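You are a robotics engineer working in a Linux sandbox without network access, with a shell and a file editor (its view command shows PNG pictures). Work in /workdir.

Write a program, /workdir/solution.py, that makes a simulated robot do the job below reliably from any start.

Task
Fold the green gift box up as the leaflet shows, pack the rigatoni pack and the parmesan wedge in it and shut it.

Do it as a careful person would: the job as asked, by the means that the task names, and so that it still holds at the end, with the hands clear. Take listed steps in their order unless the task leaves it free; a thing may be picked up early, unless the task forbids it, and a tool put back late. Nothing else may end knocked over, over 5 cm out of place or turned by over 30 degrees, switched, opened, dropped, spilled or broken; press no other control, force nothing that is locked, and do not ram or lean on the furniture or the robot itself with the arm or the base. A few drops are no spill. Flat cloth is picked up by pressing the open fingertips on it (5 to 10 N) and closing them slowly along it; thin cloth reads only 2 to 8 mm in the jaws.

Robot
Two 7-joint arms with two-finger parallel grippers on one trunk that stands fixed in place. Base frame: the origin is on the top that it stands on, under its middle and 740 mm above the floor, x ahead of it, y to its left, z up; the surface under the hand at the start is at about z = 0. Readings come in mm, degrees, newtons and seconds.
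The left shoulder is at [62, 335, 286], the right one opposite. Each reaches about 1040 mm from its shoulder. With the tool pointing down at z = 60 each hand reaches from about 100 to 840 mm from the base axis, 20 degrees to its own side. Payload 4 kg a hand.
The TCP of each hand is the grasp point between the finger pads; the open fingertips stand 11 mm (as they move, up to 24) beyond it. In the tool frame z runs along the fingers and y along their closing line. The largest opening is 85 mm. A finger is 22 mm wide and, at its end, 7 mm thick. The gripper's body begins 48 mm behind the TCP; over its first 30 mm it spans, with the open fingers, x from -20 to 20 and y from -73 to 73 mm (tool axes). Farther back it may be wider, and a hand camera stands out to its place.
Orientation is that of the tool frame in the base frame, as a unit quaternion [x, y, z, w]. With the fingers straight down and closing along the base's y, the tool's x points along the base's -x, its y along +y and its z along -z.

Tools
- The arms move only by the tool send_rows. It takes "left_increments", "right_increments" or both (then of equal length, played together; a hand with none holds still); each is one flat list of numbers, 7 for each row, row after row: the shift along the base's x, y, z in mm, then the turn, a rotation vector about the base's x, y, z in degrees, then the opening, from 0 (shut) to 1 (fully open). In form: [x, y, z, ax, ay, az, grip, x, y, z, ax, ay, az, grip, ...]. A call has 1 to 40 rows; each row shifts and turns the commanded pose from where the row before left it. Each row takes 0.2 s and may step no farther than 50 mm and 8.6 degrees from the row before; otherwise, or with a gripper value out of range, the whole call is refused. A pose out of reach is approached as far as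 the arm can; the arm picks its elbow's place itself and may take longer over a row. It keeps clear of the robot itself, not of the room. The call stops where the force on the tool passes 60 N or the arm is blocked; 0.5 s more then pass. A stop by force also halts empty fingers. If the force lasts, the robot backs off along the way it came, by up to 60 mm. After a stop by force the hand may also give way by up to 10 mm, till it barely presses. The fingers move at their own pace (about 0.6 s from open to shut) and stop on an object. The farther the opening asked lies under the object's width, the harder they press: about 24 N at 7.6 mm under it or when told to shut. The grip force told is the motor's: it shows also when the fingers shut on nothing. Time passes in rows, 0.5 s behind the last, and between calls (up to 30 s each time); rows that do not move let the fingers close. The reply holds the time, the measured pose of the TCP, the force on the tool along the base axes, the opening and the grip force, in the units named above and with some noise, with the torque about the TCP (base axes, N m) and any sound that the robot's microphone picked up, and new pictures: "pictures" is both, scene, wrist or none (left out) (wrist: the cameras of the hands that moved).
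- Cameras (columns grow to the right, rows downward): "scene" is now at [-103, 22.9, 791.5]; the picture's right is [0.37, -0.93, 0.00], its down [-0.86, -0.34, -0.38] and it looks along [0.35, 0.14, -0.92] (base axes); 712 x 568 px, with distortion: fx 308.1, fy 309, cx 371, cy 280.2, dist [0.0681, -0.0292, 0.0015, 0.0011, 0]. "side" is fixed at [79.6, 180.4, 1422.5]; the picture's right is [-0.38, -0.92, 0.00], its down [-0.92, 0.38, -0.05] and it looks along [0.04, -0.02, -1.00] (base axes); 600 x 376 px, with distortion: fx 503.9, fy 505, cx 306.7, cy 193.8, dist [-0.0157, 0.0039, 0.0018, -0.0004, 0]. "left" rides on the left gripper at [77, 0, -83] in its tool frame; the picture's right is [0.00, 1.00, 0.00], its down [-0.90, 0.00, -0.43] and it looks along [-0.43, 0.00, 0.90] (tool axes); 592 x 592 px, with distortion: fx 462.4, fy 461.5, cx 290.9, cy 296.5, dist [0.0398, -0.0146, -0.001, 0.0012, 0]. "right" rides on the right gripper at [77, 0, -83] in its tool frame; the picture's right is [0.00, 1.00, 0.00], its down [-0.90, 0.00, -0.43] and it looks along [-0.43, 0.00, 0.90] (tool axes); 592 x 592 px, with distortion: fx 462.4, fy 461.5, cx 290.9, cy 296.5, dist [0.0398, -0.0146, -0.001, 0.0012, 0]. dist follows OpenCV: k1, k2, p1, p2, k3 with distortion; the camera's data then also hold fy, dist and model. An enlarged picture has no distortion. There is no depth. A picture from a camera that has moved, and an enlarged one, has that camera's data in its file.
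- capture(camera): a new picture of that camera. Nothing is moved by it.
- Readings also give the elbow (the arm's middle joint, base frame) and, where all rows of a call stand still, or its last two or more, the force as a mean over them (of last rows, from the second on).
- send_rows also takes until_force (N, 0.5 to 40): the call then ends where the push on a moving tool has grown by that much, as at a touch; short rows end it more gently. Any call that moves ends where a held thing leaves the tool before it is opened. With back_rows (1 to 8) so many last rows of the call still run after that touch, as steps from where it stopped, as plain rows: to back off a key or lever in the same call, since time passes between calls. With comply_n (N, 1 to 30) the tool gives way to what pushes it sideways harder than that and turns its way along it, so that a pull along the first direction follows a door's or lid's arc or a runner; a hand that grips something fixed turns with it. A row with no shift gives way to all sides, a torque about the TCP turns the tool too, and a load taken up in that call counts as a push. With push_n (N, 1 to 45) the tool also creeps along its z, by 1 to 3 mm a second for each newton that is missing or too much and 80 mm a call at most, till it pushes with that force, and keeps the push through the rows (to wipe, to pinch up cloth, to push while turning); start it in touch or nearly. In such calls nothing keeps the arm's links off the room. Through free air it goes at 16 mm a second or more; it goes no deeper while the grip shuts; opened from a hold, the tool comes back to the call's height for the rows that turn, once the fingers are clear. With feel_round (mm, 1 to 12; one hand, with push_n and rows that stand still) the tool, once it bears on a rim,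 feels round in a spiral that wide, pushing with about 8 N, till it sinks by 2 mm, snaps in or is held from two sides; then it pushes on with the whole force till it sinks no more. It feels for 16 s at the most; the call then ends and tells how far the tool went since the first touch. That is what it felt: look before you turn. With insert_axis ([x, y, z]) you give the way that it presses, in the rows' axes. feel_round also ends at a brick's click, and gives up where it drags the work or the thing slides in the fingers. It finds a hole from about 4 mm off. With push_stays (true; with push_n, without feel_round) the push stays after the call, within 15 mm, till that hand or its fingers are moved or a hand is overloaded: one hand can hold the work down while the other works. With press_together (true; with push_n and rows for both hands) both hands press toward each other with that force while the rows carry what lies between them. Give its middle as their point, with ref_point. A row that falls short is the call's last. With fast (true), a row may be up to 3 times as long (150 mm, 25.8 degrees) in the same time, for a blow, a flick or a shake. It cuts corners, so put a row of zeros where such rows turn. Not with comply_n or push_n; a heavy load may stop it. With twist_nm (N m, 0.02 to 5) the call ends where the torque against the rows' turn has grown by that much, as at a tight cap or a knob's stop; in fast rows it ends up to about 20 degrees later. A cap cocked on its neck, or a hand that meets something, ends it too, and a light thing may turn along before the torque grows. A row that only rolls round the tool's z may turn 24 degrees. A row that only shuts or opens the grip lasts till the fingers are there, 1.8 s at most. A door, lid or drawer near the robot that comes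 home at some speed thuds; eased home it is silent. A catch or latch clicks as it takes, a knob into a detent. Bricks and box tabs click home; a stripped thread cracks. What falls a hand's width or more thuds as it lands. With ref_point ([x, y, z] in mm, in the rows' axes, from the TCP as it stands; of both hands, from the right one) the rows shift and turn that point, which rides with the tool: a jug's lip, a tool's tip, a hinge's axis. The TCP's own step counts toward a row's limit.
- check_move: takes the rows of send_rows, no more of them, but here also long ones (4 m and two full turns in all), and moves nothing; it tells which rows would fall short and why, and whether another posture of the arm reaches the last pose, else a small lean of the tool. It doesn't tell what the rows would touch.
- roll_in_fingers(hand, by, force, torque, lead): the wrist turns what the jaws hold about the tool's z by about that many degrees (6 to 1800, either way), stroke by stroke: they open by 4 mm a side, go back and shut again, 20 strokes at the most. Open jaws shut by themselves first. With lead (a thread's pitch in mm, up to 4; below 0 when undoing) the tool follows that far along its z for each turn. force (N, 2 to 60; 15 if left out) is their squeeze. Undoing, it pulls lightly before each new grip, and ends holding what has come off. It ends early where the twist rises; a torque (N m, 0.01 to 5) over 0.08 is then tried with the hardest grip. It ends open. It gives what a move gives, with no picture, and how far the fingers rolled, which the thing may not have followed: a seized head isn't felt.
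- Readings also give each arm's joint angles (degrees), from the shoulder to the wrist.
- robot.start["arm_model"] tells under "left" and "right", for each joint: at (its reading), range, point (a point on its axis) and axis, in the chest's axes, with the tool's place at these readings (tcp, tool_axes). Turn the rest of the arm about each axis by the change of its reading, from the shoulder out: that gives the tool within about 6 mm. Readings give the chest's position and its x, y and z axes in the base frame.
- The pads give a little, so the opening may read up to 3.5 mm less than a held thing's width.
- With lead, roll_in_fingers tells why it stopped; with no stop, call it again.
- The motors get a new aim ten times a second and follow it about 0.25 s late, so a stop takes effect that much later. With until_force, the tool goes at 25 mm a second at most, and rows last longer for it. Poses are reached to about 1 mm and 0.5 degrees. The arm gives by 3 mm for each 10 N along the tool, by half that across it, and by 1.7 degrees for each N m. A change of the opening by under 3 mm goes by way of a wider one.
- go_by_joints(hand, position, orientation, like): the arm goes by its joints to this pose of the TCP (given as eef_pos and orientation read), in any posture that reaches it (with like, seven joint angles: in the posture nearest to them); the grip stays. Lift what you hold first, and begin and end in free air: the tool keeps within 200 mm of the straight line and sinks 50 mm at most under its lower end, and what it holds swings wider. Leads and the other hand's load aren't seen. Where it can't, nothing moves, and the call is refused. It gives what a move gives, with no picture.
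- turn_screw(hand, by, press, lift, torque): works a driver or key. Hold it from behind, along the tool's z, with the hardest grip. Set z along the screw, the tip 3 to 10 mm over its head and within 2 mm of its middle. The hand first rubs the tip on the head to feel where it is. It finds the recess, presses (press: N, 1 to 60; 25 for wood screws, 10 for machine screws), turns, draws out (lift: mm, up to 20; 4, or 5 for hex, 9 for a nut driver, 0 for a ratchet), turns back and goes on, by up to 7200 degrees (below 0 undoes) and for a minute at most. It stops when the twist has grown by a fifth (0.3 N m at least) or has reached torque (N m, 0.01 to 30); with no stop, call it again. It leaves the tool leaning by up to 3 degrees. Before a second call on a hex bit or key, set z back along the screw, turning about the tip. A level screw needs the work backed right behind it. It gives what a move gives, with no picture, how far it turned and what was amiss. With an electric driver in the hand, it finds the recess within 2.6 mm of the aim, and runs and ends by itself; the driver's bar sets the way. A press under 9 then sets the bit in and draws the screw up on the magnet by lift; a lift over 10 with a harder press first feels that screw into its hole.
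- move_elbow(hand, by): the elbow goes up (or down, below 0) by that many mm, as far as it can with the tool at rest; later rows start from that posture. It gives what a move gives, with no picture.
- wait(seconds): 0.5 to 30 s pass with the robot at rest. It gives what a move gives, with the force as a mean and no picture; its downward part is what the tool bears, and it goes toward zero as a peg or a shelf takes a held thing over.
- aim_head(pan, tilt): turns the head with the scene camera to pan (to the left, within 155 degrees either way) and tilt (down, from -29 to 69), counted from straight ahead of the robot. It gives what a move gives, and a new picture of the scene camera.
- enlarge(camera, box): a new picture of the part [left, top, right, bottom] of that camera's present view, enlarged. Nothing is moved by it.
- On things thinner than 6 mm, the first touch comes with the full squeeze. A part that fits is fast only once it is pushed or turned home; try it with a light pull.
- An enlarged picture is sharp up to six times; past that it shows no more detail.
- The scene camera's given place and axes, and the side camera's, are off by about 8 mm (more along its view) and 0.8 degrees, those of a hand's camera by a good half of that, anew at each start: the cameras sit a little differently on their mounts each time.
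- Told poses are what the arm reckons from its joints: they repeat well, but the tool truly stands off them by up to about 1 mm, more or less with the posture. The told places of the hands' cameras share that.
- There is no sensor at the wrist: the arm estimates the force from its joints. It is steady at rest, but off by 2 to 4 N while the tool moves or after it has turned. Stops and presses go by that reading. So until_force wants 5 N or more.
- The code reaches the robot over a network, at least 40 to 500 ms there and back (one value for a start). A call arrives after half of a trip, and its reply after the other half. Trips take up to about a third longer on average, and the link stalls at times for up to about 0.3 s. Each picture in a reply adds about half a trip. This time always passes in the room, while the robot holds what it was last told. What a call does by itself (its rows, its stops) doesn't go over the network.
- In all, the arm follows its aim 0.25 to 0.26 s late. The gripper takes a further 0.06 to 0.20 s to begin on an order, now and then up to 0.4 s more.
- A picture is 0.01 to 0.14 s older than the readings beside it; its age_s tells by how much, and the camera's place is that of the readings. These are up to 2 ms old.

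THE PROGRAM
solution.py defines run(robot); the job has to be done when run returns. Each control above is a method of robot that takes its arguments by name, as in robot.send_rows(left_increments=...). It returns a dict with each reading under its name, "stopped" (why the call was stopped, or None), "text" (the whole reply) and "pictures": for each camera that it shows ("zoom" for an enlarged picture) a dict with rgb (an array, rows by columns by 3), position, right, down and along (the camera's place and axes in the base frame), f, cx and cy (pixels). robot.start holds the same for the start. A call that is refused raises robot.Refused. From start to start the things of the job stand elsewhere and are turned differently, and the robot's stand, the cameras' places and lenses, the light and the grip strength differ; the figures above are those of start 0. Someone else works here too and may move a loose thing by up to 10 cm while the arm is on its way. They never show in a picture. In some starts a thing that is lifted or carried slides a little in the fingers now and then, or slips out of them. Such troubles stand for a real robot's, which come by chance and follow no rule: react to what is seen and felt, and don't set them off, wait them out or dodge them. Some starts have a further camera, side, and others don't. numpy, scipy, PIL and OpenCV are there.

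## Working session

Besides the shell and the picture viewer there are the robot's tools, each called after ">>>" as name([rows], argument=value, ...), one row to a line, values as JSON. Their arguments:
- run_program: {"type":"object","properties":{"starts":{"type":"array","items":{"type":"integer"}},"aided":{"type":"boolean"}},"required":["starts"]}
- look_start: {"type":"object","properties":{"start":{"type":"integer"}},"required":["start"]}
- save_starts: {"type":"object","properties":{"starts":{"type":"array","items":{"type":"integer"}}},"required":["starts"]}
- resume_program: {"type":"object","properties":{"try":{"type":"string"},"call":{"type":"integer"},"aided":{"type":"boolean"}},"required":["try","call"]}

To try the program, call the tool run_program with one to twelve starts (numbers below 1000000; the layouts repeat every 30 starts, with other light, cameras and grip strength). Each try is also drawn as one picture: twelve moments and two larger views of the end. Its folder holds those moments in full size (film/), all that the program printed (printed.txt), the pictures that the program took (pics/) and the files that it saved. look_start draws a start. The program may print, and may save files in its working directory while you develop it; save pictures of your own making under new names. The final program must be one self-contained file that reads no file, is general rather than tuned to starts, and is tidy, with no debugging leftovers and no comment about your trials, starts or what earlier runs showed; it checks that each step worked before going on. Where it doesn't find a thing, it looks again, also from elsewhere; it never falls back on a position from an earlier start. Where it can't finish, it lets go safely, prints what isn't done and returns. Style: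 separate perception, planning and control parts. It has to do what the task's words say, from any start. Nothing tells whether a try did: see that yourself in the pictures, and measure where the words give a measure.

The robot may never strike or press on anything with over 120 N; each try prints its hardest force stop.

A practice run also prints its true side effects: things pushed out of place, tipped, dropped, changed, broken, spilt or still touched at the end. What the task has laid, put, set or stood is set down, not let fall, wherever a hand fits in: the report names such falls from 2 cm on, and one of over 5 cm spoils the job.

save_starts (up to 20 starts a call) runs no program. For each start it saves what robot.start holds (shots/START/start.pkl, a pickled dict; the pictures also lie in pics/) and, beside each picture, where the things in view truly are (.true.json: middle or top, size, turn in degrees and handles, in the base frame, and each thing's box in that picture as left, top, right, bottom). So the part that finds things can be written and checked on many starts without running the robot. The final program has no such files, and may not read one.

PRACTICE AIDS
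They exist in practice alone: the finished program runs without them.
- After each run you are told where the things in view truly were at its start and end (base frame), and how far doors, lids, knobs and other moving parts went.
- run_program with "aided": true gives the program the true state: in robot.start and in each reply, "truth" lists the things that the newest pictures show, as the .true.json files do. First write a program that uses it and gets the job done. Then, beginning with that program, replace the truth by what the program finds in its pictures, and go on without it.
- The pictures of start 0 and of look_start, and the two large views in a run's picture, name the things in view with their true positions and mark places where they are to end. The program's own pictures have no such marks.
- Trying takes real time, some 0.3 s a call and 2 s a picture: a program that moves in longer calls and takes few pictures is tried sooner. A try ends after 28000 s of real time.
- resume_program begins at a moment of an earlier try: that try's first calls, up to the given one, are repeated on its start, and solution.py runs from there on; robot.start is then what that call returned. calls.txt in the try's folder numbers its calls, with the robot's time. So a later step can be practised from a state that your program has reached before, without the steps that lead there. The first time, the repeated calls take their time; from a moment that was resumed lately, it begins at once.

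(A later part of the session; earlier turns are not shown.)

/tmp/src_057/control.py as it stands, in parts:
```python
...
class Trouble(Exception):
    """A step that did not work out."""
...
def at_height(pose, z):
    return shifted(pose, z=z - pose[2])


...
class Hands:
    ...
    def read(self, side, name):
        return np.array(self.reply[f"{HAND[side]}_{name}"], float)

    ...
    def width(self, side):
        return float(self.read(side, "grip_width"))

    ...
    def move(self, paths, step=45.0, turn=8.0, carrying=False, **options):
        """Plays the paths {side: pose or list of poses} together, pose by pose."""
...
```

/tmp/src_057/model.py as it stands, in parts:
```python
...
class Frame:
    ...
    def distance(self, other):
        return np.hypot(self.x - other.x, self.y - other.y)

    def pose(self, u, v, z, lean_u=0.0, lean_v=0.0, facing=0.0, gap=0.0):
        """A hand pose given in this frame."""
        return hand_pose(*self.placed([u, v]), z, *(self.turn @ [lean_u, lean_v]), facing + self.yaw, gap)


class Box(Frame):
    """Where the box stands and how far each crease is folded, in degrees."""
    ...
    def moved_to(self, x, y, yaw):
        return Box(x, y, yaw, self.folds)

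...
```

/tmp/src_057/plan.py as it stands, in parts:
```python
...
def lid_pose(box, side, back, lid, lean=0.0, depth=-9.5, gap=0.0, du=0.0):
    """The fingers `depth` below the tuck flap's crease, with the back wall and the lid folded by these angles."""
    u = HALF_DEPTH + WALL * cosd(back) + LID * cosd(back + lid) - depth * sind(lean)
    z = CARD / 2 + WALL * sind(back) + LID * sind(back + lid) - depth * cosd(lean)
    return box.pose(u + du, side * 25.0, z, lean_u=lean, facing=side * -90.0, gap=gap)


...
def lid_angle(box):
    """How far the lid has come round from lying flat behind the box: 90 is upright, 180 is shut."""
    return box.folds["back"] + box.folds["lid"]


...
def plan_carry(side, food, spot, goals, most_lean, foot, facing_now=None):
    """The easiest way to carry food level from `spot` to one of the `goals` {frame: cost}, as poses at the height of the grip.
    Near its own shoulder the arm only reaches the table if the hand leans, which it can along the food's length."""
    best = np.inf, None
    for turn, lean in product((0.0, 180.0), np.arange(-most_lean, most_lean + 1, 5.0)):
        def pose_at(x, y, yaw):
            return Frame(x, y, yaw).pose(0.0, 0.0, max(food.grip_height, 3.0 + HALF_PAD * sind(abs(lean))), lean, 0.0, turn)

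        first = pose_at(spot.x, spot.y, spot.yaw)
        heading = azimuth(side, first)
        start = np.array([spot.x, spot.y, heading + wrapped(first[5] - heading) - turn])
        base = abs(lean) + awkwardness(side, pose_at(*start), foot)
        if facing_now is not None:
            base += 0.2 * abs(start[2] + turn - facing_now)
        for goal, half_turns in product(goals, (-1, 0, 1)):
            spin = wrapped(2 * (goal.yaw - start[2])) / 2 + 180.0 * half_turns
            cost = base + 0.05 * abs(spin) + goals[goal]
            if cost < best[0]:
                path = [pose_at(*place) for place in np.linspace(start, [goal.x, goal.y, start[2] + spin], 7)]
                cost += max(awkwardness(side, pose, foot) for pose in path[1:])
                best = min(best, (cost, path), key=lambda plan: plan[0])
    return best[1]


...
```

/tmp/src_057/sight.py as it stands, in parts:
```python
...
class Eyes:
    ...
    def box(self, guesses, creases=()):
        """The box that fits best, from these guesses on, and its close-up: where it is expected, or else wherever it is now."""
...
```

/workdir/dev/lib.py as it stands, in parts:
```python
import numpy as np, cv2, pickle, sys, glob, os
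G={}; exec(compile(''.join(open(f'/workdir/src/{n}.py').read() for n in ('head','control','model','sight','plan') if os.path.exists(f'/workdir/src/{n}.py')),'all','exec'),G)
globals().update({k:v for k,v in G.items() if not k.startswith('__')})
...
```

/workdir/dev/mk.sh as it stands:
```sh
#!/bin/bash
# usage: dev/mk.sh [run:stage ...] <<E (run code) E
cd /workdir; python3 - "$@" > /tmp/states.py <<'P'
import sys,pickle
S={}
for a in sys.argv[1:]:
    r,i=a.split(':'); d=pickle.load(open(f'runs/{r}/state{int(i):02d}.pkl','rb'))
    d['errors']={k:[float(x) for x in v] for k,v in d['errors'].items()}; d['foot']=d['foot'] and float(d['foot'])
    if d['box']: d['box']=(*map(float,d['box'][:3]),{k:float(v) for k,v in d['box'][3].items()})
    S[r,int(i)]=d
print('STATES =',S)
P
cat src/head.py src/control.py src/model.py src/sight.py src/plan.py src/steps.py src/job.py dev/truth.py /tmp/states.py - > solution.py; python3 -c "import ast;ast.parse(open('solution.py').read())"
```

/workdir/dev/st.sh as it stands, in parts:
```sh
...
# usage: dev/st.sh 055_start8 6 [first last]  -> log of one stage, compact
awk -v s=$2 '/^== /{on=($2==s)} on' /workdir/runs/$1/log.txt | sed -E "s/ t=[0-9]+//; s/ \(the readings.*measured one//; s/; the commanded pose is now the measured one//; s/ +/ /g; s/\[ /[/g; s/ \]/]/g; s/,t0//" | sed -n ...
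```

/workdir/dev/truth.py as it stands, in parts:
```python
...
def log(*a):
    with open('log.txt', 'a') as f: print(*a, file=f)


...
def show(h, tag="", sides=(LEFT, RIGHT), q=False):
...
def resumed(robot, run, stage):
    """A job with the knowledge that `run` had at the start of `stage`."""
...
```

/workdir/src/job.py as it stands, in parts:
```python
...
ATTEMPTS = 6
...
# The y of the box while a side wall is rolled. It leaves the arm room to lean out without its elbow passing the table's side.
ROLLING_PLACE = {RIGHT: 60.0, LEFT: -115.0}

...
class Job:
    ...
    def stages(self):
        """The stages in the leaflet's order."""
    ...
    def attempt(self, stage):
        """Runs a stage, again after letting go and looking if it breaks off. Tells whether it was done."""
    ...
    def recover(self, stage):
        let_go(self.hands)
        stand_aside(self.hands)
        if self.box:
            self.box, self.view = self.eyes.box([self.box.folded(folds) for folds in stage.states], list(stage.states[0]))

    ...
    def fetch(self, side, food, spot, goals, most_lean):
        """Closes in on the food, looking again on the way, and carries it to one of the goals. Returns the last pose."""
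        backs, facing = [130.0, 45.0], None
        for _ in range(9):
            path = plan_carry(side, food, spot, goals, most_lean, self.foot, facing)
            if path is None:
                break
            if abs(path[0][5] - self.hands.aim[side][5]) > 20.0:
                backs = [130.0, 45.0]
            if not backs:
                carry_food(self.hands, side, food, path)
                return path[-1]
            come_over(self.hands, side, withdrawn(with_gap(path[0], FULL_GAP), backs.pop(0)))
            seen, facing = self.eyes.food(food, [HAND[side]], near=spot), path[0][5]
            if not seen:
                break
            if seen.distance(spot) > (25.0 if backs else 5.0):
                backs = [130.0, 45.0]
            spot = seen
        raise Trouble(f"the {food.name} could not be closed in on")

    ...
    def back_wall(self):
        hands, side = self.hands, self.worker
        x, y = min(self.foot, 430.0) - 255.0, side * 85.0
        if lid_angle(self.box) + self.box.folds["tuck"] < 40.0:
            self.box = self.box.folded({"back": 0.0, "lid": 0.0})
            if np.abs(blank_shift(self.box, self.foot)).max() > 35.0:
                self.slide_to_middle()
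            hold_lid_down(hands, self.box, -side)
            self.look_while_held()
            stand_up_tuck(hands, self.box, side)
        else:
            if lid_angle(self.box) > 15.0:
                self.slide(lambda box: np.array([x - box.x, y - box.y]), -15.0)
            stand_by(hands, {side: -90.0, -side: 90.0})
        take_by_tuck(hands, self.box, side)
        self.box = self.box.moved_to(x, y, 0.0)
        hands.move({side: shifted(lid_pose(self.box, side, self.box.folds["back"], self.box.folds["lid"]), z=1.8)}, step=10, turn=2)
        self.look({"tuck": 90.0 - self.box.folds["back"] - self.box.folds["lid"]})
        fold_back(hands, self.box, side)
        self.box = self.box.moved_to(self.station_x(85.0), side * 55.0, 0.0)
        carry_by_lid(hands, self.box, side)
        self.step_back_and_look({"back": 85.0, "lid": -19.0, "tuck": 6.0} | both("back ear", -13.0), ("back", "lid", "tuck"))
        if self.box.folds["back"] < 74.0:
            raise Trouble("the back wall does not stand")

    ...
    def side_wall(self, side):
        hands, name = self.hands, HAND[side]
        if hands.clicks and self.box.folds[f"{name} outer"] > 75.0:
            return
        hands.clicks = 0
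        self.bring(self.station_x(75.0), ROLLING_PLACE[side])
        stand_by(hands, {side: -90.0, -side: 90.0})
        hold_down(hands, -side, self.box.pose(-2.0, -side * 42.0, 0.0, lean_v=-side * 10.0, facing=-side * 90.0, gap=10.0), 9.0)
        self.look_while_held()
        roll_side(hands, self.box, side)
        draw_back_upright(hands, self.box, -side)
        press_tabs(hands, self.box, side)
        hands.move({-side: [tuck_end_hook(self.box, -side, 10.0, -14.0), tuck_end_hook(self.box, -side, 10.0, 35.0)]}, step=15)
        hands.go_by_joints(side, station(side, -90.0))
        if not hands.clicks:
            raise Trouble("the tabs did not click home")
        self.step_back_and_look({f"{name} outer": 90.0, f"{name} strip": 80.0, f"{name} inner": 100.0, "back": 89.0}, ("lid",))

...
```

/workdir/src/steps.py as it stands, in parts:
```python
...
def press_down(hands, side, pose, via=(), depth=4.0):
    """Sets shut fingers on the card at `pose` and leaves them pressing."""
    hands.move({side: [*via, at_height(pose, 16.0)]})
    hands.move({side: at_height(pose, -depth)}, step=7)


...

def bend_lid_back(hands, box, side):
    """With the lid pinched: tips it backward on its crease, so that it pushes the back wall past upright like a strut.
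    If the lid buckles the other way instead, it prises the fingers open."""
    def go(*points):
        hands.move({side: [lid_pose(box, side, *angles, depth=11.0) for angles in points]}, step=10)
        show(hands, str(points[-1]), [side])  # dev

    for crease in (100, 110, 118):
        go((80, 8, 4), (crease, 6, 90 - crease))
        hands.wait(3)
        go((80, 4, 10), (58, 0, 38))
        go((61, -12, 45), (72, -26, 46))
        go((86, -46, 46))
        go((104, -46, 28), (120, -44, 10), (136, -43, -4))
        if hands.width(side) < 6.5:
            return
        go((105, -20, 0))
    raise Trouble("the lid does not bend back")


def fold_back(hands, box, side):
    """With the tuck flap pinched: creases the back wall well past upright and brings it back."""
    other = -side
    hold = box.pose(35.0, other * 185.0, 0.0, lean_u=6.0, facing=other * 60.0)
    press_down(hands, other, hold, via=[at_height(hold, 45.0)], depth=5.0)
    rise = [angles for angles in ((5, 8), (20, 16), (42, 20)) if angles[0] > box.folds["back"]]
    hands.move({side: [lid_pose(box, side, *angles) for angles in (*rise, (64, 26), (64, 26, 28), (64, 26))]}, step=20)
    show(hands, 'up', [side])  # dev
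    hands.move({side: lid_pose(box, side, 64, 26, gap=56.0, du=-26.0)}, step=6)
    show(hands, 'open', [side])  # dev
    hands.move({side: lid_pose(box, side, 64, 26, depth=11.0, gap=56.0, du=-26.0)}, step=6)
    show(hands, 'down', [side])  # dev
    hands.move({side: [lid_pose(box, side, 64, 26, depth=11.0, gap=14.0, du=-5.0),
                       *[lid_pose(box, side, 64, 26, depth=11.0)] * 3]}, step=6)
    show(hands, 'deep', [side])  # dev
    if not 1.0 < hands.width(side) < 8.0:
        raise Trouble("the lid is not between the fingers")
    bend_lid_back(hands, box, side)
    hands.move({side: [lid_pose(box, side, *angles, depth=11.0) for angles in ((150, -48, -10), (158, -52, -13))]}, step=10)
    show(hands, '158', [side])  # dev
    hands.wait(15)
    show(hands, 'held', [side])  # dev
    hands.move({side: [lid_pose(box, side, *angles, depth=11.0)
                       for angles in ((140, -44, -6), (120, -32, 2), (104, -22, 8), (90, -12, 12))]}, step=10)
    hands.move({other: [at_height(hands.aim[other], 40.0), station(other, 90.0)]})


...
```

```bash
cd /workdir; cp -r src /tmp/src_058; python3 - <<'E'
import re
def sub(f,a,b):
    s=open(f).read(); assert s.count(a)==1,(f,a,s.count(a)); open(f,'w').write(s.replace(a,b))
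sub('src/plan.py',"base += 0.2 * abs(start[2] + turn - facing_now)","base += abs(start[2] + turn - facing_now)")
sub('src/job.py',"""            if seen.distance(spot) > (25.0 if backs else 5.0):
                backs = [130.0, 45.0]
""","""            if seen.distance(spot) > 5.0:
                backs = [130.0, 45.0] if seen.distance(spot) > 25.0 else [45.0]
""")
sub('src/job.py',"LEFT: -115.0}","LEFT: -98.0}")
sub('src/job.py',"""        fold_back(hands, self.box, side)
""","""        fold_back(hands, self.box.moved_to(x, self.box.y, self.box.yaw), side)
""")
s=open('src/steps.py').read()
a=s.index("    rise = [angles for"); b=s.index("    if not 1.0 < hands.width(side) < 8.0:")
s=s[:a]+'''    rise = [angles for angles in ((5, 8), (20, 16), (45, 14)) if angles[0] > box.folds["back"]]
    hands.move({side: [lid_pose(box, side, *angles) for angles in (*rise, (72, 13), (72, 13, 28), (72, 13))]}, step=20)
    show(hands, 'up', [side])  # dev
    hands.move({side: lid_pose(box, side, 72, 13, gap=56.0, du=-26.0)}, step=6)
    show(hands, 'open', [side])  # dev
    hands.move({side: lid_pose(box, side, 72, 13, depth=14.0, gap=56.0, du=-26.0)}, step=6)
    show(hands, 'down', [side])  # dev
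    hands.move({side: [lid_pose(box, side, 72, 13, depth=14.0, gap=14.0, du=-5.0),
                       *[lid_pose(box, side, 72, 13, depth=14.0)] * 3]}, step=6)
    show(hands, 'deep', [side])  # dev
'''+s[b:]
open('src/steps.py','w').write(s)
sub('src/steps.py',"""    hands.move({side: at_height(pose, -depth)}, step=7)
""","""    hands.move({side: at_height(pose, -depth)}, step=4)
""")
sub('src/job.py',"facing=-side * 90.0, gap=10.0), 9.0)","facing=-side * 90.0, gap=10.0), 8.0)")
E
grep -n "^== 6\|^== 7" runs/058_start58/log.txt
dev/mk.sh 058_start58:6 <<'E'
def run(robot):
    job = resumed(robot, '058_start58', 6); global ATTEMPTS; ATTEMPTS = 1
    log(job.attempt(list(job.stages())[6]))
E
```

```text
25:== 6 fold the back wall call 70
```

>>> resume_program(try="058_start58", call=70, aided=true)

```text
start 58: the program ran to its end; ended at 262 s after 42 calls; force stops 0; side effects: none; picture: runs/059_start58/film.png
truly, at the start (base frame, mm): green gift box middle [91.0, -164.0, 2.0], turned -76.0 degrees; rigatoni pack middle [400.0, 57.0, 10.0], turned -6.0 degrees; green gift box inside top [95.0, -163.0, 3.0], turned -76.0 degrees; parmesan wedge middle [254.0, -401.0, 9.0], turned -39.0 degrees; green gift box tuck flap middle [334.0, -104.0, 2.0], turned to -0.0 degrees (shut 90.0, open 0.0); green gift box left lid wing middle [232.0, -26.0, 2.0], turned to 0.0 degrees (shut 90.0, open 0.0); green gift box lid middle [256.0, -123.0, 2.0], turned to -0.0 degrees (shut 90.0, open 0.0); leaflet middle [531.0, -246.0, 133.0], turned -89.0 degrees; green gift box right lid wing middle [280.0, -220.0, 2.0], turned to 0.0 degrees (shut 90.0, open 0.0); green gift box left back ear middle [147.0, -38.0, 2.0], turned to 0.0 degrees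 (shut 90.0, open 0.0); green gift box back wall middle [175.0, -143.0, 2.0], turned to -0.0 degrees (shut 90.0, open 0.0); green gift box right back ear middle [199.0, -249.0, 2.0], turned to 0.0 degrees (shut 90.0, open 0.0); green gift box left outer wall middle [63.0, -47.0, 2.0], turned to -0.0 degrees (shut 90.0, open 0.0); green gift box left inner wall middle [46.0, 20.0, 2.0], turned to 0.0 degrees (shut 90.0, open 0.0); green gift box right outer wall middle [120.0, -280.0, 2.0], turned to -0.0 degrees (shut 90.0, open 0.0)
truly, at the end (base frame, mm): green gift box middle [280.0, 60.0, 2.0], turned -90.0 degrees; rigatoni pack middle [330.0, 363.0, 10.0], turned 35.0 degrees; green gift box inside top [284.0, 60.0, 3.0], turned -90.0 degrees; parmesan wedge middle [254.0, -401.0, 9.0], turned -39.0 degrees; green gift box left lid wing middle [364.0, 160.0, 111.0], turned to 0.1 degrees (shut 90.0, open 0.0); green gift box tuck flap middle [395.0, 60.0, 184.0], turned to 12.2 degrees (shut 90.0, open 0.0); green gift box lid middle [363.0, 60.0, 111.0], turned to -22.4 degrees (shut 90.0, open 0.0); green gift box left back ear middle [342.0, 168.0, 31.0], turned to -13.6 degrees (shut 90.0, open 0.0); green gift box right lid wing middle [363.0, -40.0, 111.0], turned to 1.4 degrees (shut 90.0, open 0.0); green gift box left wall top middle [280.0, 215.0, 2.0], turned to 0.0 degrees (shut 90.0, open 0.0); green gift box left outer wall middle [280.0, 180.0, 2.0], turned to 0.0 degrees (shut 90.0, open 0.0); green gift box left inner wall middle [280.0, 249.0, 2.0], turned to 0.0 degrees (shut 90.0, open 0.0); green gift box left front ear middle [196.0, 169.0, 2.0], turned to 0.1 degrees (shut 90.0, open 0.0); green gift box right inner wall middle [279.0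, -129.0, 3.0], turned to 0.7 degrees (shut 90.0, open 0.0); green gift box back wall middle [336.0, 60.0, 33.0], turned to 84.9 degrees (shut 90.0, open 0.0); green gift box right wall top middle [279.0, -95.0, 2.0], turned to 0.9 degrees (shut 90.0, open 0.0)
truly, parts that move: green gift box tuck flap turns from 90 (shut) to 0 (open) degrees: -0 at the start, -6.7 to 113.7 on the way, 12.2 at the end; green gift box left lid wing turns from 90 (shut) to 0 (open) degrees: 0 at the start, 0 to 0.1 on the way, 0.1 at the end; green gift box lid turns from 90 (shut) to 0 (open) degrees: -0 at the start, -42.9 to 10.8 on the way, -22.4 at the end; green gift box right lid wing turns from 90 (shut) to 0 (open) degrees: 0 at the start, -0.7 to 1.4 on the way, 1.4 at the end; green gift box left back ear turns from 90 (shut) to 0 (open) degrees: 0 at the start, -28.5 to 0.1 on the way, -13.6 at the end; green gift box back wall turns from 90 (shut) to 0 (open) degrees: -0 at the start, -0.1 to 148.4 on the way, 84.9 at the end; green gift box right back ear turns from 90 (shut) to 0 (open) degrees: 0 at the start, -28.5 to 0.3 on the way, -13.6 at the end; green gift box left outer wall turns from 90 (shut) to 0 (open) degrees: -0 at the start, -0 to 0.1 on the way, 0 at the end
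```

```bash
cd /workdir; sed -E "s/ t=[0-9]+//; s/ +/ /g; s/\[ /[/g; s/ \]/]/g; s/,t0//" runs/059_start58/log.txt | sed -n '8,22p' | cut -c1-170; sed -n 126,131p runs/058_start58/calls.txt
```

```text
 LOOK 1 call 22 true 176.0 82.7 0.2 err -2.5 0.3 0.2 share 0.85
up |l e=[-0.2 0.5 1.] F=[3 1 2] w=3.2 | 172.2,83.0,1.1 B73 L9 T8
open |l e=[-0.5 -0.7 0.3] F=[3 0 0] w=56.3 | 172.3,83.0,1.0 L7 T13
down |l e=[0.5 -1. 1.6] F=[2 2 6] w=56.3 | 172.2,83.0,1.0 L9 T18
deep |l e=[-1.4 -0.4 -1.1] F=[-2 -1 0] w=4.5 | 172.3,83.0,1.0 L11 T9
(100, 6, -10) |l e=[0.5 -0.9 -0.6] F=[5 -2 0] w=3.5 | 170.1,82.9,1.5 B101 L1 T-2 rO-2
(58, 0, 38) |l e=[-0.4 -0.6 -1.3] F=[-1 -2 0] w=3.2 | 170.0,82.5,1.4 B57 L-4 rO-5 rS2 rI3
(72, -26, 46) |l e=[-0.6 -0.5 0.1] F=[4 -1 -1] w=4.5 | 170.0,82.7,1.5,t1 L-6 T-7 rO-2 rI1
(86, -46, 46) |l e=[3.3 1.2 2.8] F=[8 5 6] w=4.5 | 168.9,82.2,1.9 B60 L-9 rO0 rS-1
(136, -43, -4) |l e=[-0.9 -2.1 4.7] F=[0 -3 14] w=3.5 | 166.0,81.9,2.6 B123 L-29 T-0
158 |l e=[-3.9 -3.5 10.2] F=[-6 1 28] w=4.5 | 166.0,81.8,2.7 B141 L-32 T-6 lEb-7 rEb-7
held |l e=[-2.3 -3.3 5.5] F=[-3 -2 15] w=3.5 | 166.9,82.0,2.3 B148 L-43 T-2 lEb-28 rEb-28
carried |l e=[1.3 -1.2 1.4] F=[1 0 5] w=3.2 | 279.8,60.0,-0.1 B87 L-20 T11 lEb-14 rEb-14
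 LOOK 2 call 42 true 279.7 60.0 -0.1 err 0.3 0.7 0.2 share 0.98 B 88/85 L -26/-22 T 10/12
True
126 302.4 s go_by_joints
127 303.9 s send_rows
128 304.1 s enlarge
129 308.4 s send_rows
130 309.8 s send_rows
131 309.9 s enlarge
```

```bash
cd /workdir; dev/mk.sh 058_start58:6 <<'E'
def run(robot):
    job = resumed(robot, '058_start58', 6); global ATTEMPTS; ATTEMPTS = 2
    job.box = Box(265, 56, 0.5, {'back': 50, 'lid': 29, 'tuck': -4}); stage = list(job.stages())[6]
    job.recover(stage)
    log(job.attempt(stage))
E
```

```text
(no output)
```

>>> resume_program(try="058_start58", call=120, aided=true)

```text
start 58: the program ran to its end; ended at 609 s after 131 calls; force stops 0; side effects: none; picture: runs/060_start58/film.png
truly, at the start (base frame, mm): green gift box middle [91.0, -164.0, 2.0], turned -76.0 degrees; rigatoni pack middle [400.0, 57.0, 10.0], turned -6.0 degrees; green gift box inside top [95.0, -163.0, 3.0], turned -76.0 degrees; parmesan wedge middle [254.0, -401.0, 9.0], turned -39.0 degrees; green gift box tuck flap middle [334.0, -104.0, 2.0], turned to -0.0 degrees (shut 90.0, open 0.0); green gift box left lid wing middle [232.0, -26.0, 2.0], turned to 0.0 degrees (shut 90.0, open 0.0); green gift box lid middle [256.0, -123.0, 2.0], turned to -0.0 degrees (shut 90.0, open 0.0); leaflet middle [531.0, -246.0, 133.0], turned -89.0 degrees; green gift box right lid wing middle [280.0, -220.0, 2.0], turned to 0.0 degrees (shut 90.0, open 0.0); green gift box left back ear middle [147.0, -38.0, 2.0], turned to 0.0 degrees (shut 90.0, open 0.0); green gift box back wall middle [175.0, -143.0, 2.0], turned to -0.0 degrees (shut 90.0, open 0.0); green gift box right back ear middle [199.0, -249.0, 2.0], turned to 0.0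 degrees (shut 90.0, open 0.0); green gift box left outer wall middle [63.0, -47.0, 2.0], turned to -0.0 degrees (shut 90.0, open 0.0); green gift box left inner wall middle [46.0, 20.0, 2.0], turned to 0.0 degrees (shut 90.0, open 0.0); green gift box right outer wall middle [120.0, -280.0, 2.0], turned to -0.0 degrees (shut 90.0, open 0.0)
truly, at the end (base frame, mm): green gift box middle [271.0, 54.0, 2.0], turned -90.0 degrees; rigatoni pack middle [330.0, 363.0, 10.0], turned 35.0 degrees; green gift box inside top [275.0, 54.0, 3.0], turned -90.0 degrees; parmesan wedge middle [254.0, -401.0, 9.0], turned -39.0 degrees; green gift box left lid wing middle [372.0, 155.0, 102.0], turned to 0.1 degrees (shut 90.0, open 0.0); green gift box tuck flap middle [387.0, 55.0, 180.0], turned to -5.6 degrees (shut 90.0, open 0.0); green gift box left back ear middle [343.0, 163.0, 25.0], turned to 0.1 degrees (shut 90.0, open 0.0); green gift box lid middle [373.0, 55.0, 102.0], turned to 32.1 degrees (shut 90.0, open 0.0); green gift box left wall top middle [270.0, 209.0, 2.0], turned to 0.0 degrees (shut 90.0, open 0.0); green gift box right lid wing middle [374.0, -45.0, 102.0], turned to -0.6 degrees (shut 90.0, open 0.0); green gift box left inner wall middle [269.0, 243.0, 2.0], turned to 0.0 degrees (shut 90.0, open 0.0); green gift box left outer wall middle [270.0, 174.0, 2.0], turned to 0.3 degrees (shut 90.0, open 0.0); green gift box right inner wall middle [273.0, -135.0, 2.0], turned to 0.5 degrees (shut 90.0, open 0.0); green gift box left front ear middle [186.0, 162.0, 2.0], turned to 0.3 degrees (shut 90.0, open 0.0); green gift box right wall top middle [272.0, -101.0, 2.0], turned to -0.6 degrees (shut 90.0, open 0.0); green gift box back wall middle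 [345.0, 55.0, 26.0], turned to 49.7 degrees (shut 90.0, open 0.0)
truly, parts that move: green gift box tuck flap turns from 90 (shut) to 0 (open) degrees: -0 at the start, -44.9 to 113.5 on the way, -5.6 at the end; green gift box left lid wing turns from 90 (shut) to 0 (open) degrees: 0 at the start, 0 to 0.1 on the way, 0.1 at the end; green gift box lid turns from 90 (shut) to 0 (open) degrees: -0 at the start, -0 to 63.3 on the way, 32.1 at the end; green gift box right lid wing turns from 90 (shut) to 0 (open) degrees: 0 at the start, -8.6 to 0.5 on the way, -0.6 at the end; green gift box left back ear turns from 90 (shut) to 0 (open) degrees: 0 at the start, 0 to 0.1 on the way, 0.1 at the end; green gift box back wall turns from 90 (shut) to 0 (open) degrees: -0 at the start, -0.1 to 93 on the way, 49.7 at the end; green gift box right back ear turns from 90 (shut) to 0 (open) degrees: 0 at the start, 0 to 0.3 on the way, 0.2 at the end; green gift box left outer wall turns from 90 (shut) to 0 (open) degrees: -0 at the start, -0 to 0.5 on the way, 0.3 at the end
fold the back wall: the back wall does not stand
fold the back wall: the back wall does not stand
```

```bash
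cd /workdir; sed -E "s/ t=[0-9]+//; s/ +/ /g; s/\[ /[/g; s/ \]/]/g; s/,t0//" runs/060_start58/log.txt | grep -v "dragged\|LOOK" | head -36 | cut -c1-140
```

```text
pinched |l e=[0.5 0.5 0.] F=[1 -1 2] w=2.9 |r e=[0.2 0.2 -0.2] F=[-3 -1 0] w=85.1 | 189.0,78.2,-2.6 B48 L35 T7
up |l e=[0.5 0.1 -0.3] F=[1 -2 -2] w=3.2 | 184.9,83.2,0.1 B62 L33 T-5 rO-3 rI2
open |l e=[0. 0.3 1.1] F=[2 1 -1] w=57.0 | 184.9,83.2,0.1 B58 L39 T-3 rO-0
down |l e=[0. 0.2 0.9] F=[2 1 3] w=57.0 | 184.9,83.2,-0.0 B52 L49 T-5
deep |l e=[0.3 0.4 0.4] F=[0 0 -1] w=3.5 | 184.9,83.3,0.1 B58 L40 T-9
(100, 6, -10) |l e=[1. 0.6 -0.1] F=[6 -1 -1] w=4.5 | 180.8,83.0,1.1 B84 L34 T-18 rW-8 rO-2
(58, 0, 38) |l e=[1.8 1.6 0.5] F=[0 2 4] w=4.8 | 180.1,83.0,1.3 B39 L32 rW-1 rO0
(72, -26, 46) |l e=[3.2 1.9 1.1] F=[4 2 4] w=5.1 | 180.0,83.0,1.3 B32 L39 T-27
(86, -46, 46) |l e=[3.4 1.9 1.7] F=[7 2 5] w=5.8 | 180.2,83.0,1.3 B24 L54 T-34
(136, -43, -4) |l e=[-0. 0.8 0.9] F=[5 0 0] w=5.8 | 179.9,83.1,1.4 B80 L50 T-36
158 |l e=[-0.1 -0.2 1.3] F=[2 -3 4] w=6.1 | 180.0,83.0,1.4 B93 L55 T-45
held |l e=[-0.4 -0. 1.1] F=[2 -4 4] w=6.1 | 180.1,83.0,1.4 
carried |l e=[-0.1 1. -0.1] F=[1 0 -1] w=3.2 | 272.8,53.7,0.0,t1 B52 L32 T-7
TROUBLE the back wall does not stand |l e=[0.7 0.8 -0.2] F=[1 0 0] w=60.5 q=[26 -2 -2 124 0 59 62] ey=343 |r e=[-0.4 0.2 -0.3] F=[-2 -1 -1] 
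pinched |l e=[-0.3 -0. -0.1] F=[1 0 1] w=2.9 |r e=[0. 0.3 -0.2] F=[-2 0 0] w=84.8 | 186.9,79.2,-2.6 B51 L35 T4
up |l e=[0.4 -0.1 0.3] F=[3 -2 -1] w=3.2 | 182.1,83.1,0.4 B62 L32 T-4 rO-4
open |l e=[0.4 0.3 0.5] F=[2 -1 0] w=56.3 | 182.1,83.3,0.4 B58 L38 rO-0
down |l e=[0.4 0.1 1.5] F=[2 0 3] w=56.3 | 182.1,83.4,0.4 B52 L47
deep |l e=[0.5 0.4 0.4] F=[0 -1 0] w=3.5 | 182.1,83.4,0.4 B58 L38 T-7
(100, 6, -10) |l e=[1. 0.7 -0.4] F=[6 0 -4] w=4.5 | 178.9,83.0,1.2 B85 L33 T-17 rW-9
(58, 0, 38) |l e=[1.2 1.2 0.7] F=[0 1 2] w=4.8 | 179.0,83.1,1.1 B40 L30 rW-1
(72, -26, 46) |l e=[3.3 1.3 1.8] F=[6 4 4] w=5.1 | 179.0,83.0,1.1 B34 L35 T-25
(86, -46, 46) |l e=[2.6 1.3 2.4] F=[5 5 4] w=5.8 | 179.0,83.0,1.1 B25 L52 T-33
(136, -43, -4) |l e=[1. 0.2 0.4] F=[4 2 0] w=5.8 | 177.9,82.6,1.5 B78 T-35 rW-7
158 |l e=[0. -0.3 1.4] F=[2 1 4] w=6.4 | 178.0,82.7,1.5 B91 L57 T-45 rW0
held |l e=[-0.1 -0.3 1.3] F=[2 2 4] w=6.4 | 178.0,82.5,1.5 
carried |l e=[0.8 0.3 0.5] F=[-1 0 0] w=3.2 | 271.9,53.4,0.4,t2 B50 L32 T-6
TROUBLE the back wall does not stand |l e=[1.5 -0.1 0.5] F=[1 -2 0] w=60.2 q=[25 -2 -3 124 0 59 62] ey=342 |r e=[-0. -0.2 -0.2] F=[-2 0 0] w
False
```

```bash
cd /workdir; python3 - <<'E'
s=open('src/steps.py').read()
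a=s.index("def fold_back(hands"); b=s.index("    bend_lid_back(hands, box, side)\n    hands.move({side: [lid_pose")
s=s[:a]+'''def pinch_lid(hands, box, side):
    """With the tuck flap pinched: raises the lid, unless it stands by itself, and slides the fingers down onto it."""
    if box.folds["lid"] > 20.0:
        angles, depth, du = (box.folds["back"], box.folds["lid"], 90.0 - lid_angle(box)), 18.0, 0.0
    else:
        angles, depth, du = (72, 13), 14.0, -26.0
        rise = [point for point in ((5, 8), (20, 16), (45, 14)) if point[0] > box.folds["back"]]
        hands.move({side: [lid_pose(box, side, *point) for point in (*rise, angles, (*angles, 28), angles)]}, step=20)
    show(hands, 'up', [side])  # dev
    hands.move({side: lid_pose(box, side, *angles, gap=56.0, du=du)}, step=6)
    show(hands, 'open', [side])  # dev
    hands.move({side: lid_pose(box, side, *angles, depth=depth, gap=56.0, du=du)}, step=6)
    show(hands, 'down', [side])  # dev
    hands.move({side: [lid_pose(box, side, *angles, depth=depth, gap=14.0, du=du / 5),
                       *[lid_pose(box, side, *angles, depth=depth)] * 3]}, step=6)
    show(hands, 'deep', [side])  # dev
    if not 1.0 < hands.width(side) < 8.0:
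        raise Trouble("the lid is not between the fingers")


def fold_back(hands, box, side):
    """With the tuck flap pinched: creases the back wall well past upright and brings it back."""
    other = -side
    hold = box.pose(35.0, other * 185.0, 0.0, lean_u=6.0, facing=other * 60.0)
    press_down(hands, other, hold, via=[at_height(hold, 45.0)], depth=5.0)
    pinch_lid(hands, box, side)
'''+s[b:]
open('src/steps.py','w').write(s)
E
dev/mk.sh 058_start58:6 <<'E'
def run(robot):
    job = resumed(robot, '058_start58', 6); global ATTEMPTS; ATTEMPTS = 2
    job.box = Box(265, 56, 0.5, {'back': 50, 'lid': 29, 'tuck': -4}); stage = list(job.stages())[6]
    job.recover(stage)
    log(job.attempt(stage))
E
```

```text
(no output)
```

>>> resume_program(try="058_start58", call=120, aided=true)

```text
start 58: the program ran to its end; ended at 451 s after 66 calls; force stops 0; side effects: none; picture: runs/061_start58/film.png
truly, at the start (base frame, mm): green gift box middle [91.0, -164.0, 2.0], turned -76.0 degrees; rigatoni pack middle [400.0, 57.0, 10.0], turned -6.0 degrees; green gift box inside top [95.0, -163.0, 3.0], turned -76.0 degrees; parmesan wedge middle [254.0, -401.0, 9.0], turned -39.0 degrees; green gift box tuck flap middle [334.0, -104.0, 2.0], turned to -0.0 degrees (shut 90.0, open 0.0); green gift box left lid wing middle [232.0, -26.0, 2.0], turned to 0.0 degrees (shut 90.0, open 0.0); green gift box lid middle [256.0, -123.0, 2.0], turned to -0.0 degrees (shut 90.0, open 0.0); leaflet middle [531.0, -246.0, 133.0], turned -89.0 degrees; green gift box right lid wing middle [280.0, -220.0, 2.0], turned to 0.0 degrees (shut 90.0, open 0.0); green gift box left back ear middle [147.0, -38.0, 2.0], turned to 0.0 degrees (shut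 90.0, open 0.0); green gift box back wall middle [175.0, -143.0, 2.0], turned to -0.0 degrees (shut 90.0, open 0.0); green gift box right back ear middle [199.0, -249.0, 2.0], turned to 0.0 degrees (shut 90.0, open 0.0); green gift box left outer wall middle [63.0, -47.0, 2.0], turned to -0.0 degrees (shut 90.0, open 0.0); green gift box left inner wall middle [46.0, 20.0, 2.0], turned to 0.0 degrees (shut 90.0, open 0.0); green gift box right outer wall middle [120.0, -280.0, 2.0], turned to -0.0 degrees (shut 90.0, open 0.0)
truly, at the end (base frame, mm): green gift box middle [293.0, 54.0, 2.0], turned -90.0 degrees; rigatoni pack middle [330.0, 363.0, 10.0], turned 35.0 degrees; green gift box inside top [297.0, 54.0, 3.0], turned -90.0 degrees; parmesan wedge middle [254.0, -401.0, 9.0], turned -39.0 degrees; green gift box left lid wing middle [368.0, 155.0, 115.0], turned to 0.1 degrees (shut 90.0, open 0.0); green gift box tuck flap middle [386.0, 55.0, 193.0], turned to -0.6 degrees (shut 90.0, open 0.0); green gift box lid middle [369.0, 55.0, 115.0], turned to -2.8 degrees (shut 90.0, open 0.0); green gift box left back ear middle [354.0, 163.0, 31.0], turned to -5.6 degrees (shut 90.0, open 0.0); green gift box right lid wing middle [369.0, -46.0, 115.0], turned to -0.0 degrees (shut 90.0, open 0.0); green gift box left wall top middle [293.0, 209.0, 2.0], turned to 0.1 degrees (shut 90.0, open 0.0); green gift box left inner wall middle [293.0, 244.0, 2.0], turned to 0.0 degrees (shut 90.0, open 0.0); green gift box left outer wall middle [293.0, 174.0, 2.0], turned to 0.1 degrees (shut 90.0, open 0.0); green gift box left front ear middle [209.0, 163.0, 2.0], turned to 0.4 degrees (shut 90.0, open 0.0); green gift box right inner wall middle [293.0, -135.0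, 3.0], turned to 1.1 degrees (shut 90.0, open 0.0); green gift box right wall top middle [293.0, -100.0, 2.0], turned to 0.9 degrees (shut 90.0, open 0.0); green gift box back wall middle [352.0, 55.0, 33.0], turned to 80.4 degrees (shut 90.0, open 0.0)
truly, parts that move: green gift box tuck flap turns from 90 (shut) to 0 (open) degrees: -0 at the start, -12.6 to 11.9 on the way, -0.6 at the end; green gift box left lid wing turns from 90 (shut) to 0 (open) degrees: 0 at the start, 0 to 0.1 on the way, 0.1 at the end; green gift box lid turns from 90 (shut) to 0 (open) degrees: -0 at the start, -32 to 44 on the way, -2.8 at the end; green gift box right lid wing turns from 90 (shut) to 0 (open) degrees: 0 at the start, -8.9 to 0.5 on the way, -0 at the end; green gift box left back ear turns from 90 (shut) to 0 (open) degrees: 0 at the start, -16.8 to 0.1 on the way, -5.6 at the end; green gift box back wall turns from 90 (shut) to 0 (open) degrees: -0 at the start, -0 to 143.7 on the way, 80.4 at the end; green gift box right back ear turns from 90 (shut) to 0 (open) degrees: 0 at the start, -16.8 to 0.3 on the way, -5.6 at the end; green gift box left outer wall turns from 90 (shut) to 0 (open) degrees: -0 at the start, -0 to 0.2 on the way, 0.1 at the end
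```

```bash
cd /workdir; r=$(ls -d runs/*_start58 | tail -1); echo $r; sed -E "s/ t=[0-9]+//; s/ +/ /g; s/\[ /[/g; s/ \]/]/g; s/,t0//" $r/log.txt | grep -v "dragged\|LOOK" | head -36 | cut -c1-130
```

```text
runs/061_start58
pinched |l e=[-0.3 -0.7 0.1] F=[1 -2 0] w=2.9 |r e=[0.6 0. -0.1] F=[-3 -1 -1] w=85.1 | 186.9,79.0,-3.1 B48 L35 T7
up |l e=[-0.4 -0.2 0.] F=[1 -1 0] w=2.9 | 186.7,83.7,0.1 B50 T5
open |l e=[-0.5 -0.3 -0.2] F=[1 -1 1] w=56.0 | 186.8,83.7,0.1 
down |l e=[0.4 -0.2 0.7] F=[0 0 4] w=56.0 | 186.9,83.7,0.1 B40 L44 T12
deep |l e=[0.7 0.2 0.9] F=[1 1 0] w=6.1 | 186.1,83.6,0.2 B46 L42 T-4
(100, 6, -10) |l e=[1.7 0.6 0.] F=[7 -1 -2] w=6.1 | 177.9,82.2,2.4 B92 L20 T-12 rW-9 rO-6 rS2 rI4
(58, 0, 38) |l e=[0.3 0.9 -0.5] F=[1 0 0] w=5.1 | 177.9,82.3,2.2,t1 B52 L8 rW-1 rO0 rS0 rI1
(72, -26, 46) |l e=[2.9 1.6 1.5] F=[5 5 2] w=5.1 | 177.9,82.3,2.2,t1 B59 L-7
(86, -46, 46) |l e=[2.5 3.5 3.2] F=[8 8 6] w=3.2 | 177.8,82.4,2.3 B77 L-32 T-1
(136, -43, -4) |l e=[0.3 -0. 1.7] F=[3 -1 6] w=3.8 | 177.8,82.4,2.3 B127 L-29 T-4 rW0
158 |l e=[-1.9 -1.5 7.5] F=[-4 1 19] w=6.1 | 177.9,82.5,2.3 B140 L-24 T-13 lEb-5 rEb-5
held |l e=[-1.1 -1.2 5.4] F=[-3 0 13] w=5.8 | 177.9,82.5,2.4 B144 L-30 lEb-17 rEb-17
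carried |l e=[0. 1.4 0.2] F=[0 -1 0] w=2.9 | 293.6,54.5,0.3,t2 B80 L-4 T-1 lEb-6 rEb-6
True
```

```bash
cd /workdir
cat > dev/final.sh <<'E'
#!/bin/bash
cd /workdir; python3 - <<'P'
import re
parts=[]
for n in ('head','control','model','sight','plan','steps','job'):
    lines=[re.sub(r'  # dry$','',l) for l in open(f'src/{n}.py').read().split('\n') if not l.endswith('# dev')]
    parts.append('\n'.join(lines).strip('\n'))
open('/tmp/final.py','w').write('\n\n\n'.join(parts)+'\n')
P
python3 -c "import ast;ast.parse(open('/tmp/final.py').read())"; wc -l /tmp/final.py
E
chmod +x dev/final.sh; dev/final.sh; python3 -m pyflakes /tmp/final.py 2>&1 | head; python3 - <<'E'
import ast,re,collections
src=open('/tmp/final.py').read(); t=ast.parse(src)
names=collections.Counter(re.findall(r'[A-Za-z_]\w*',src))
for n in ast.walk(t):
    if isinstance(n,(ast.FunctionDef,ast.ClassDef)) and names[n.name]<2: print('unused',n.name)
    if isinstance(n,ast.FunctionDef):
        used=collections.Counter(x.id for x in ast.walk(n) if isinstance(x,ast.Name) and isinstance(x.ctx,ast.Load))
        for a in n.args.args:
            if a.arg not in used and a.arg!='self': print('arg',n.name,a.arg)
        for x in ast.walk(n):
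            if isinstance(x,ast.Name) and isinstance(x.ctx,ast.Store) and x.id not in used and x.id!='_': print('var',n.name,x.id)
for n in t.body:
    if isinstance(n,ast.Assign):
        for x in ast.walk(n.targets[0]):
            if isinstance(x,ast.Name) and names[x.id]<2: print('const',x.id)
print([ (i+1,len(l)) for i,l in enumerate(src.split('\n')) if len(l)>130])
print(re.findall(r'.*\.force\(.*|.*# d.*|.*\blog\(.*|.*\bshow\(.*',src))
E
sed -n '/^class Job/,/def attempt/p' src/job.py | tail -5
```

```text
1692 /tmp/final.py
python3.13: No module named pyflakes
unused run
unused force
const EAR
const WING
[(651, 137), (843, 142), (893, 133), (901, 138), (934, 138), (1137, 131), (1139, 134), (1174, 132), (1185, 135), (1236, 134), (1264, 140), (1284, 142), (1295, 146), (1306, 132), (1484, 131), (1534, 132)]
[]
        for side in (RIGHT, LEFT):
            yield Stage(f"fold the {HAND[side]} wing", self.wing, (side,), states(("lid",), (-16,)))
        yield Stage("shut the lid", self.shut, (), states(("lid", "tuck"), (-15, 15), (-15, 50), (15, 50), (45, 50), (85, 90)))

    def attempt(self, stage):
```

```bash
cd /workdir; awk 'length>120 && !/# dev$/ {print FILENAME":"FNR": "$0}' src/{head,control,model,sight,plan,steps,job}.py | sed 's/^src.//' | wc -l; python3 -c "import black" 2>&1 | tail -1; python3 -c "import autopep8" 2>&1 | tail -1; which ruff yapf black; awk 'length>120 && !/# dev$/ {print FILENAME":"FNR" "length}' src/{head,control,model,sight,plan,steps,job}.py | sed 's/^src.//; s/.py//' | paste -sd' '
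```

```text
56
ModuleNotFoundError: No module named 'black'
ModuleNotFoundError: No module named 'autopep8'
control:181 123 control:188 130 model:50 122 sight:22 130 sight:135 121 sight:140 125 sight:153 129 sight:183 127 sight:283 127 sight:286 128 sight:292 122 sight:300 137 sight:324 129 plan:19 122 plan:21 121 plan:81 123 plan:116 123 plan:124 121 plan:145 127 plan:160 142 plan:171 124 plan:174 123 plan:178 127 plan:183 124 plan:206 123 plan:210 133 plan:218 138 steps:27 138 steps:145 124 steps:162 124 steps:227 124 steps:248 131 steps:250 134 steps:273 123 steps:290 132 steps:303 135 steps:347 122 steps:353 125 steps:362 134 steps:378 123 steps:394 140 steps:417 142 steps:430 146 steps:445 132 job:8 126 job:45 127 job:64 122 job:115 121 job:152 129 job:159 131 job:209 132 job:214 125 job:242 121 job:276 128 job:281 127 job:285 127which: no ruff in (/usr/local/sbin:/usr/local/bin:/usr/sbin:/usr/bin:/sbin:/bin)
which: no yapf in (/usr/local/sbin:/usr/local/bin:/usr/sbin:/usr/bin:/sbin:/bin)
which: no black in (/usr/local/sbin:/usr/local/bin:/usr/sbin:/usr/bin:/sbin:/bin)
```

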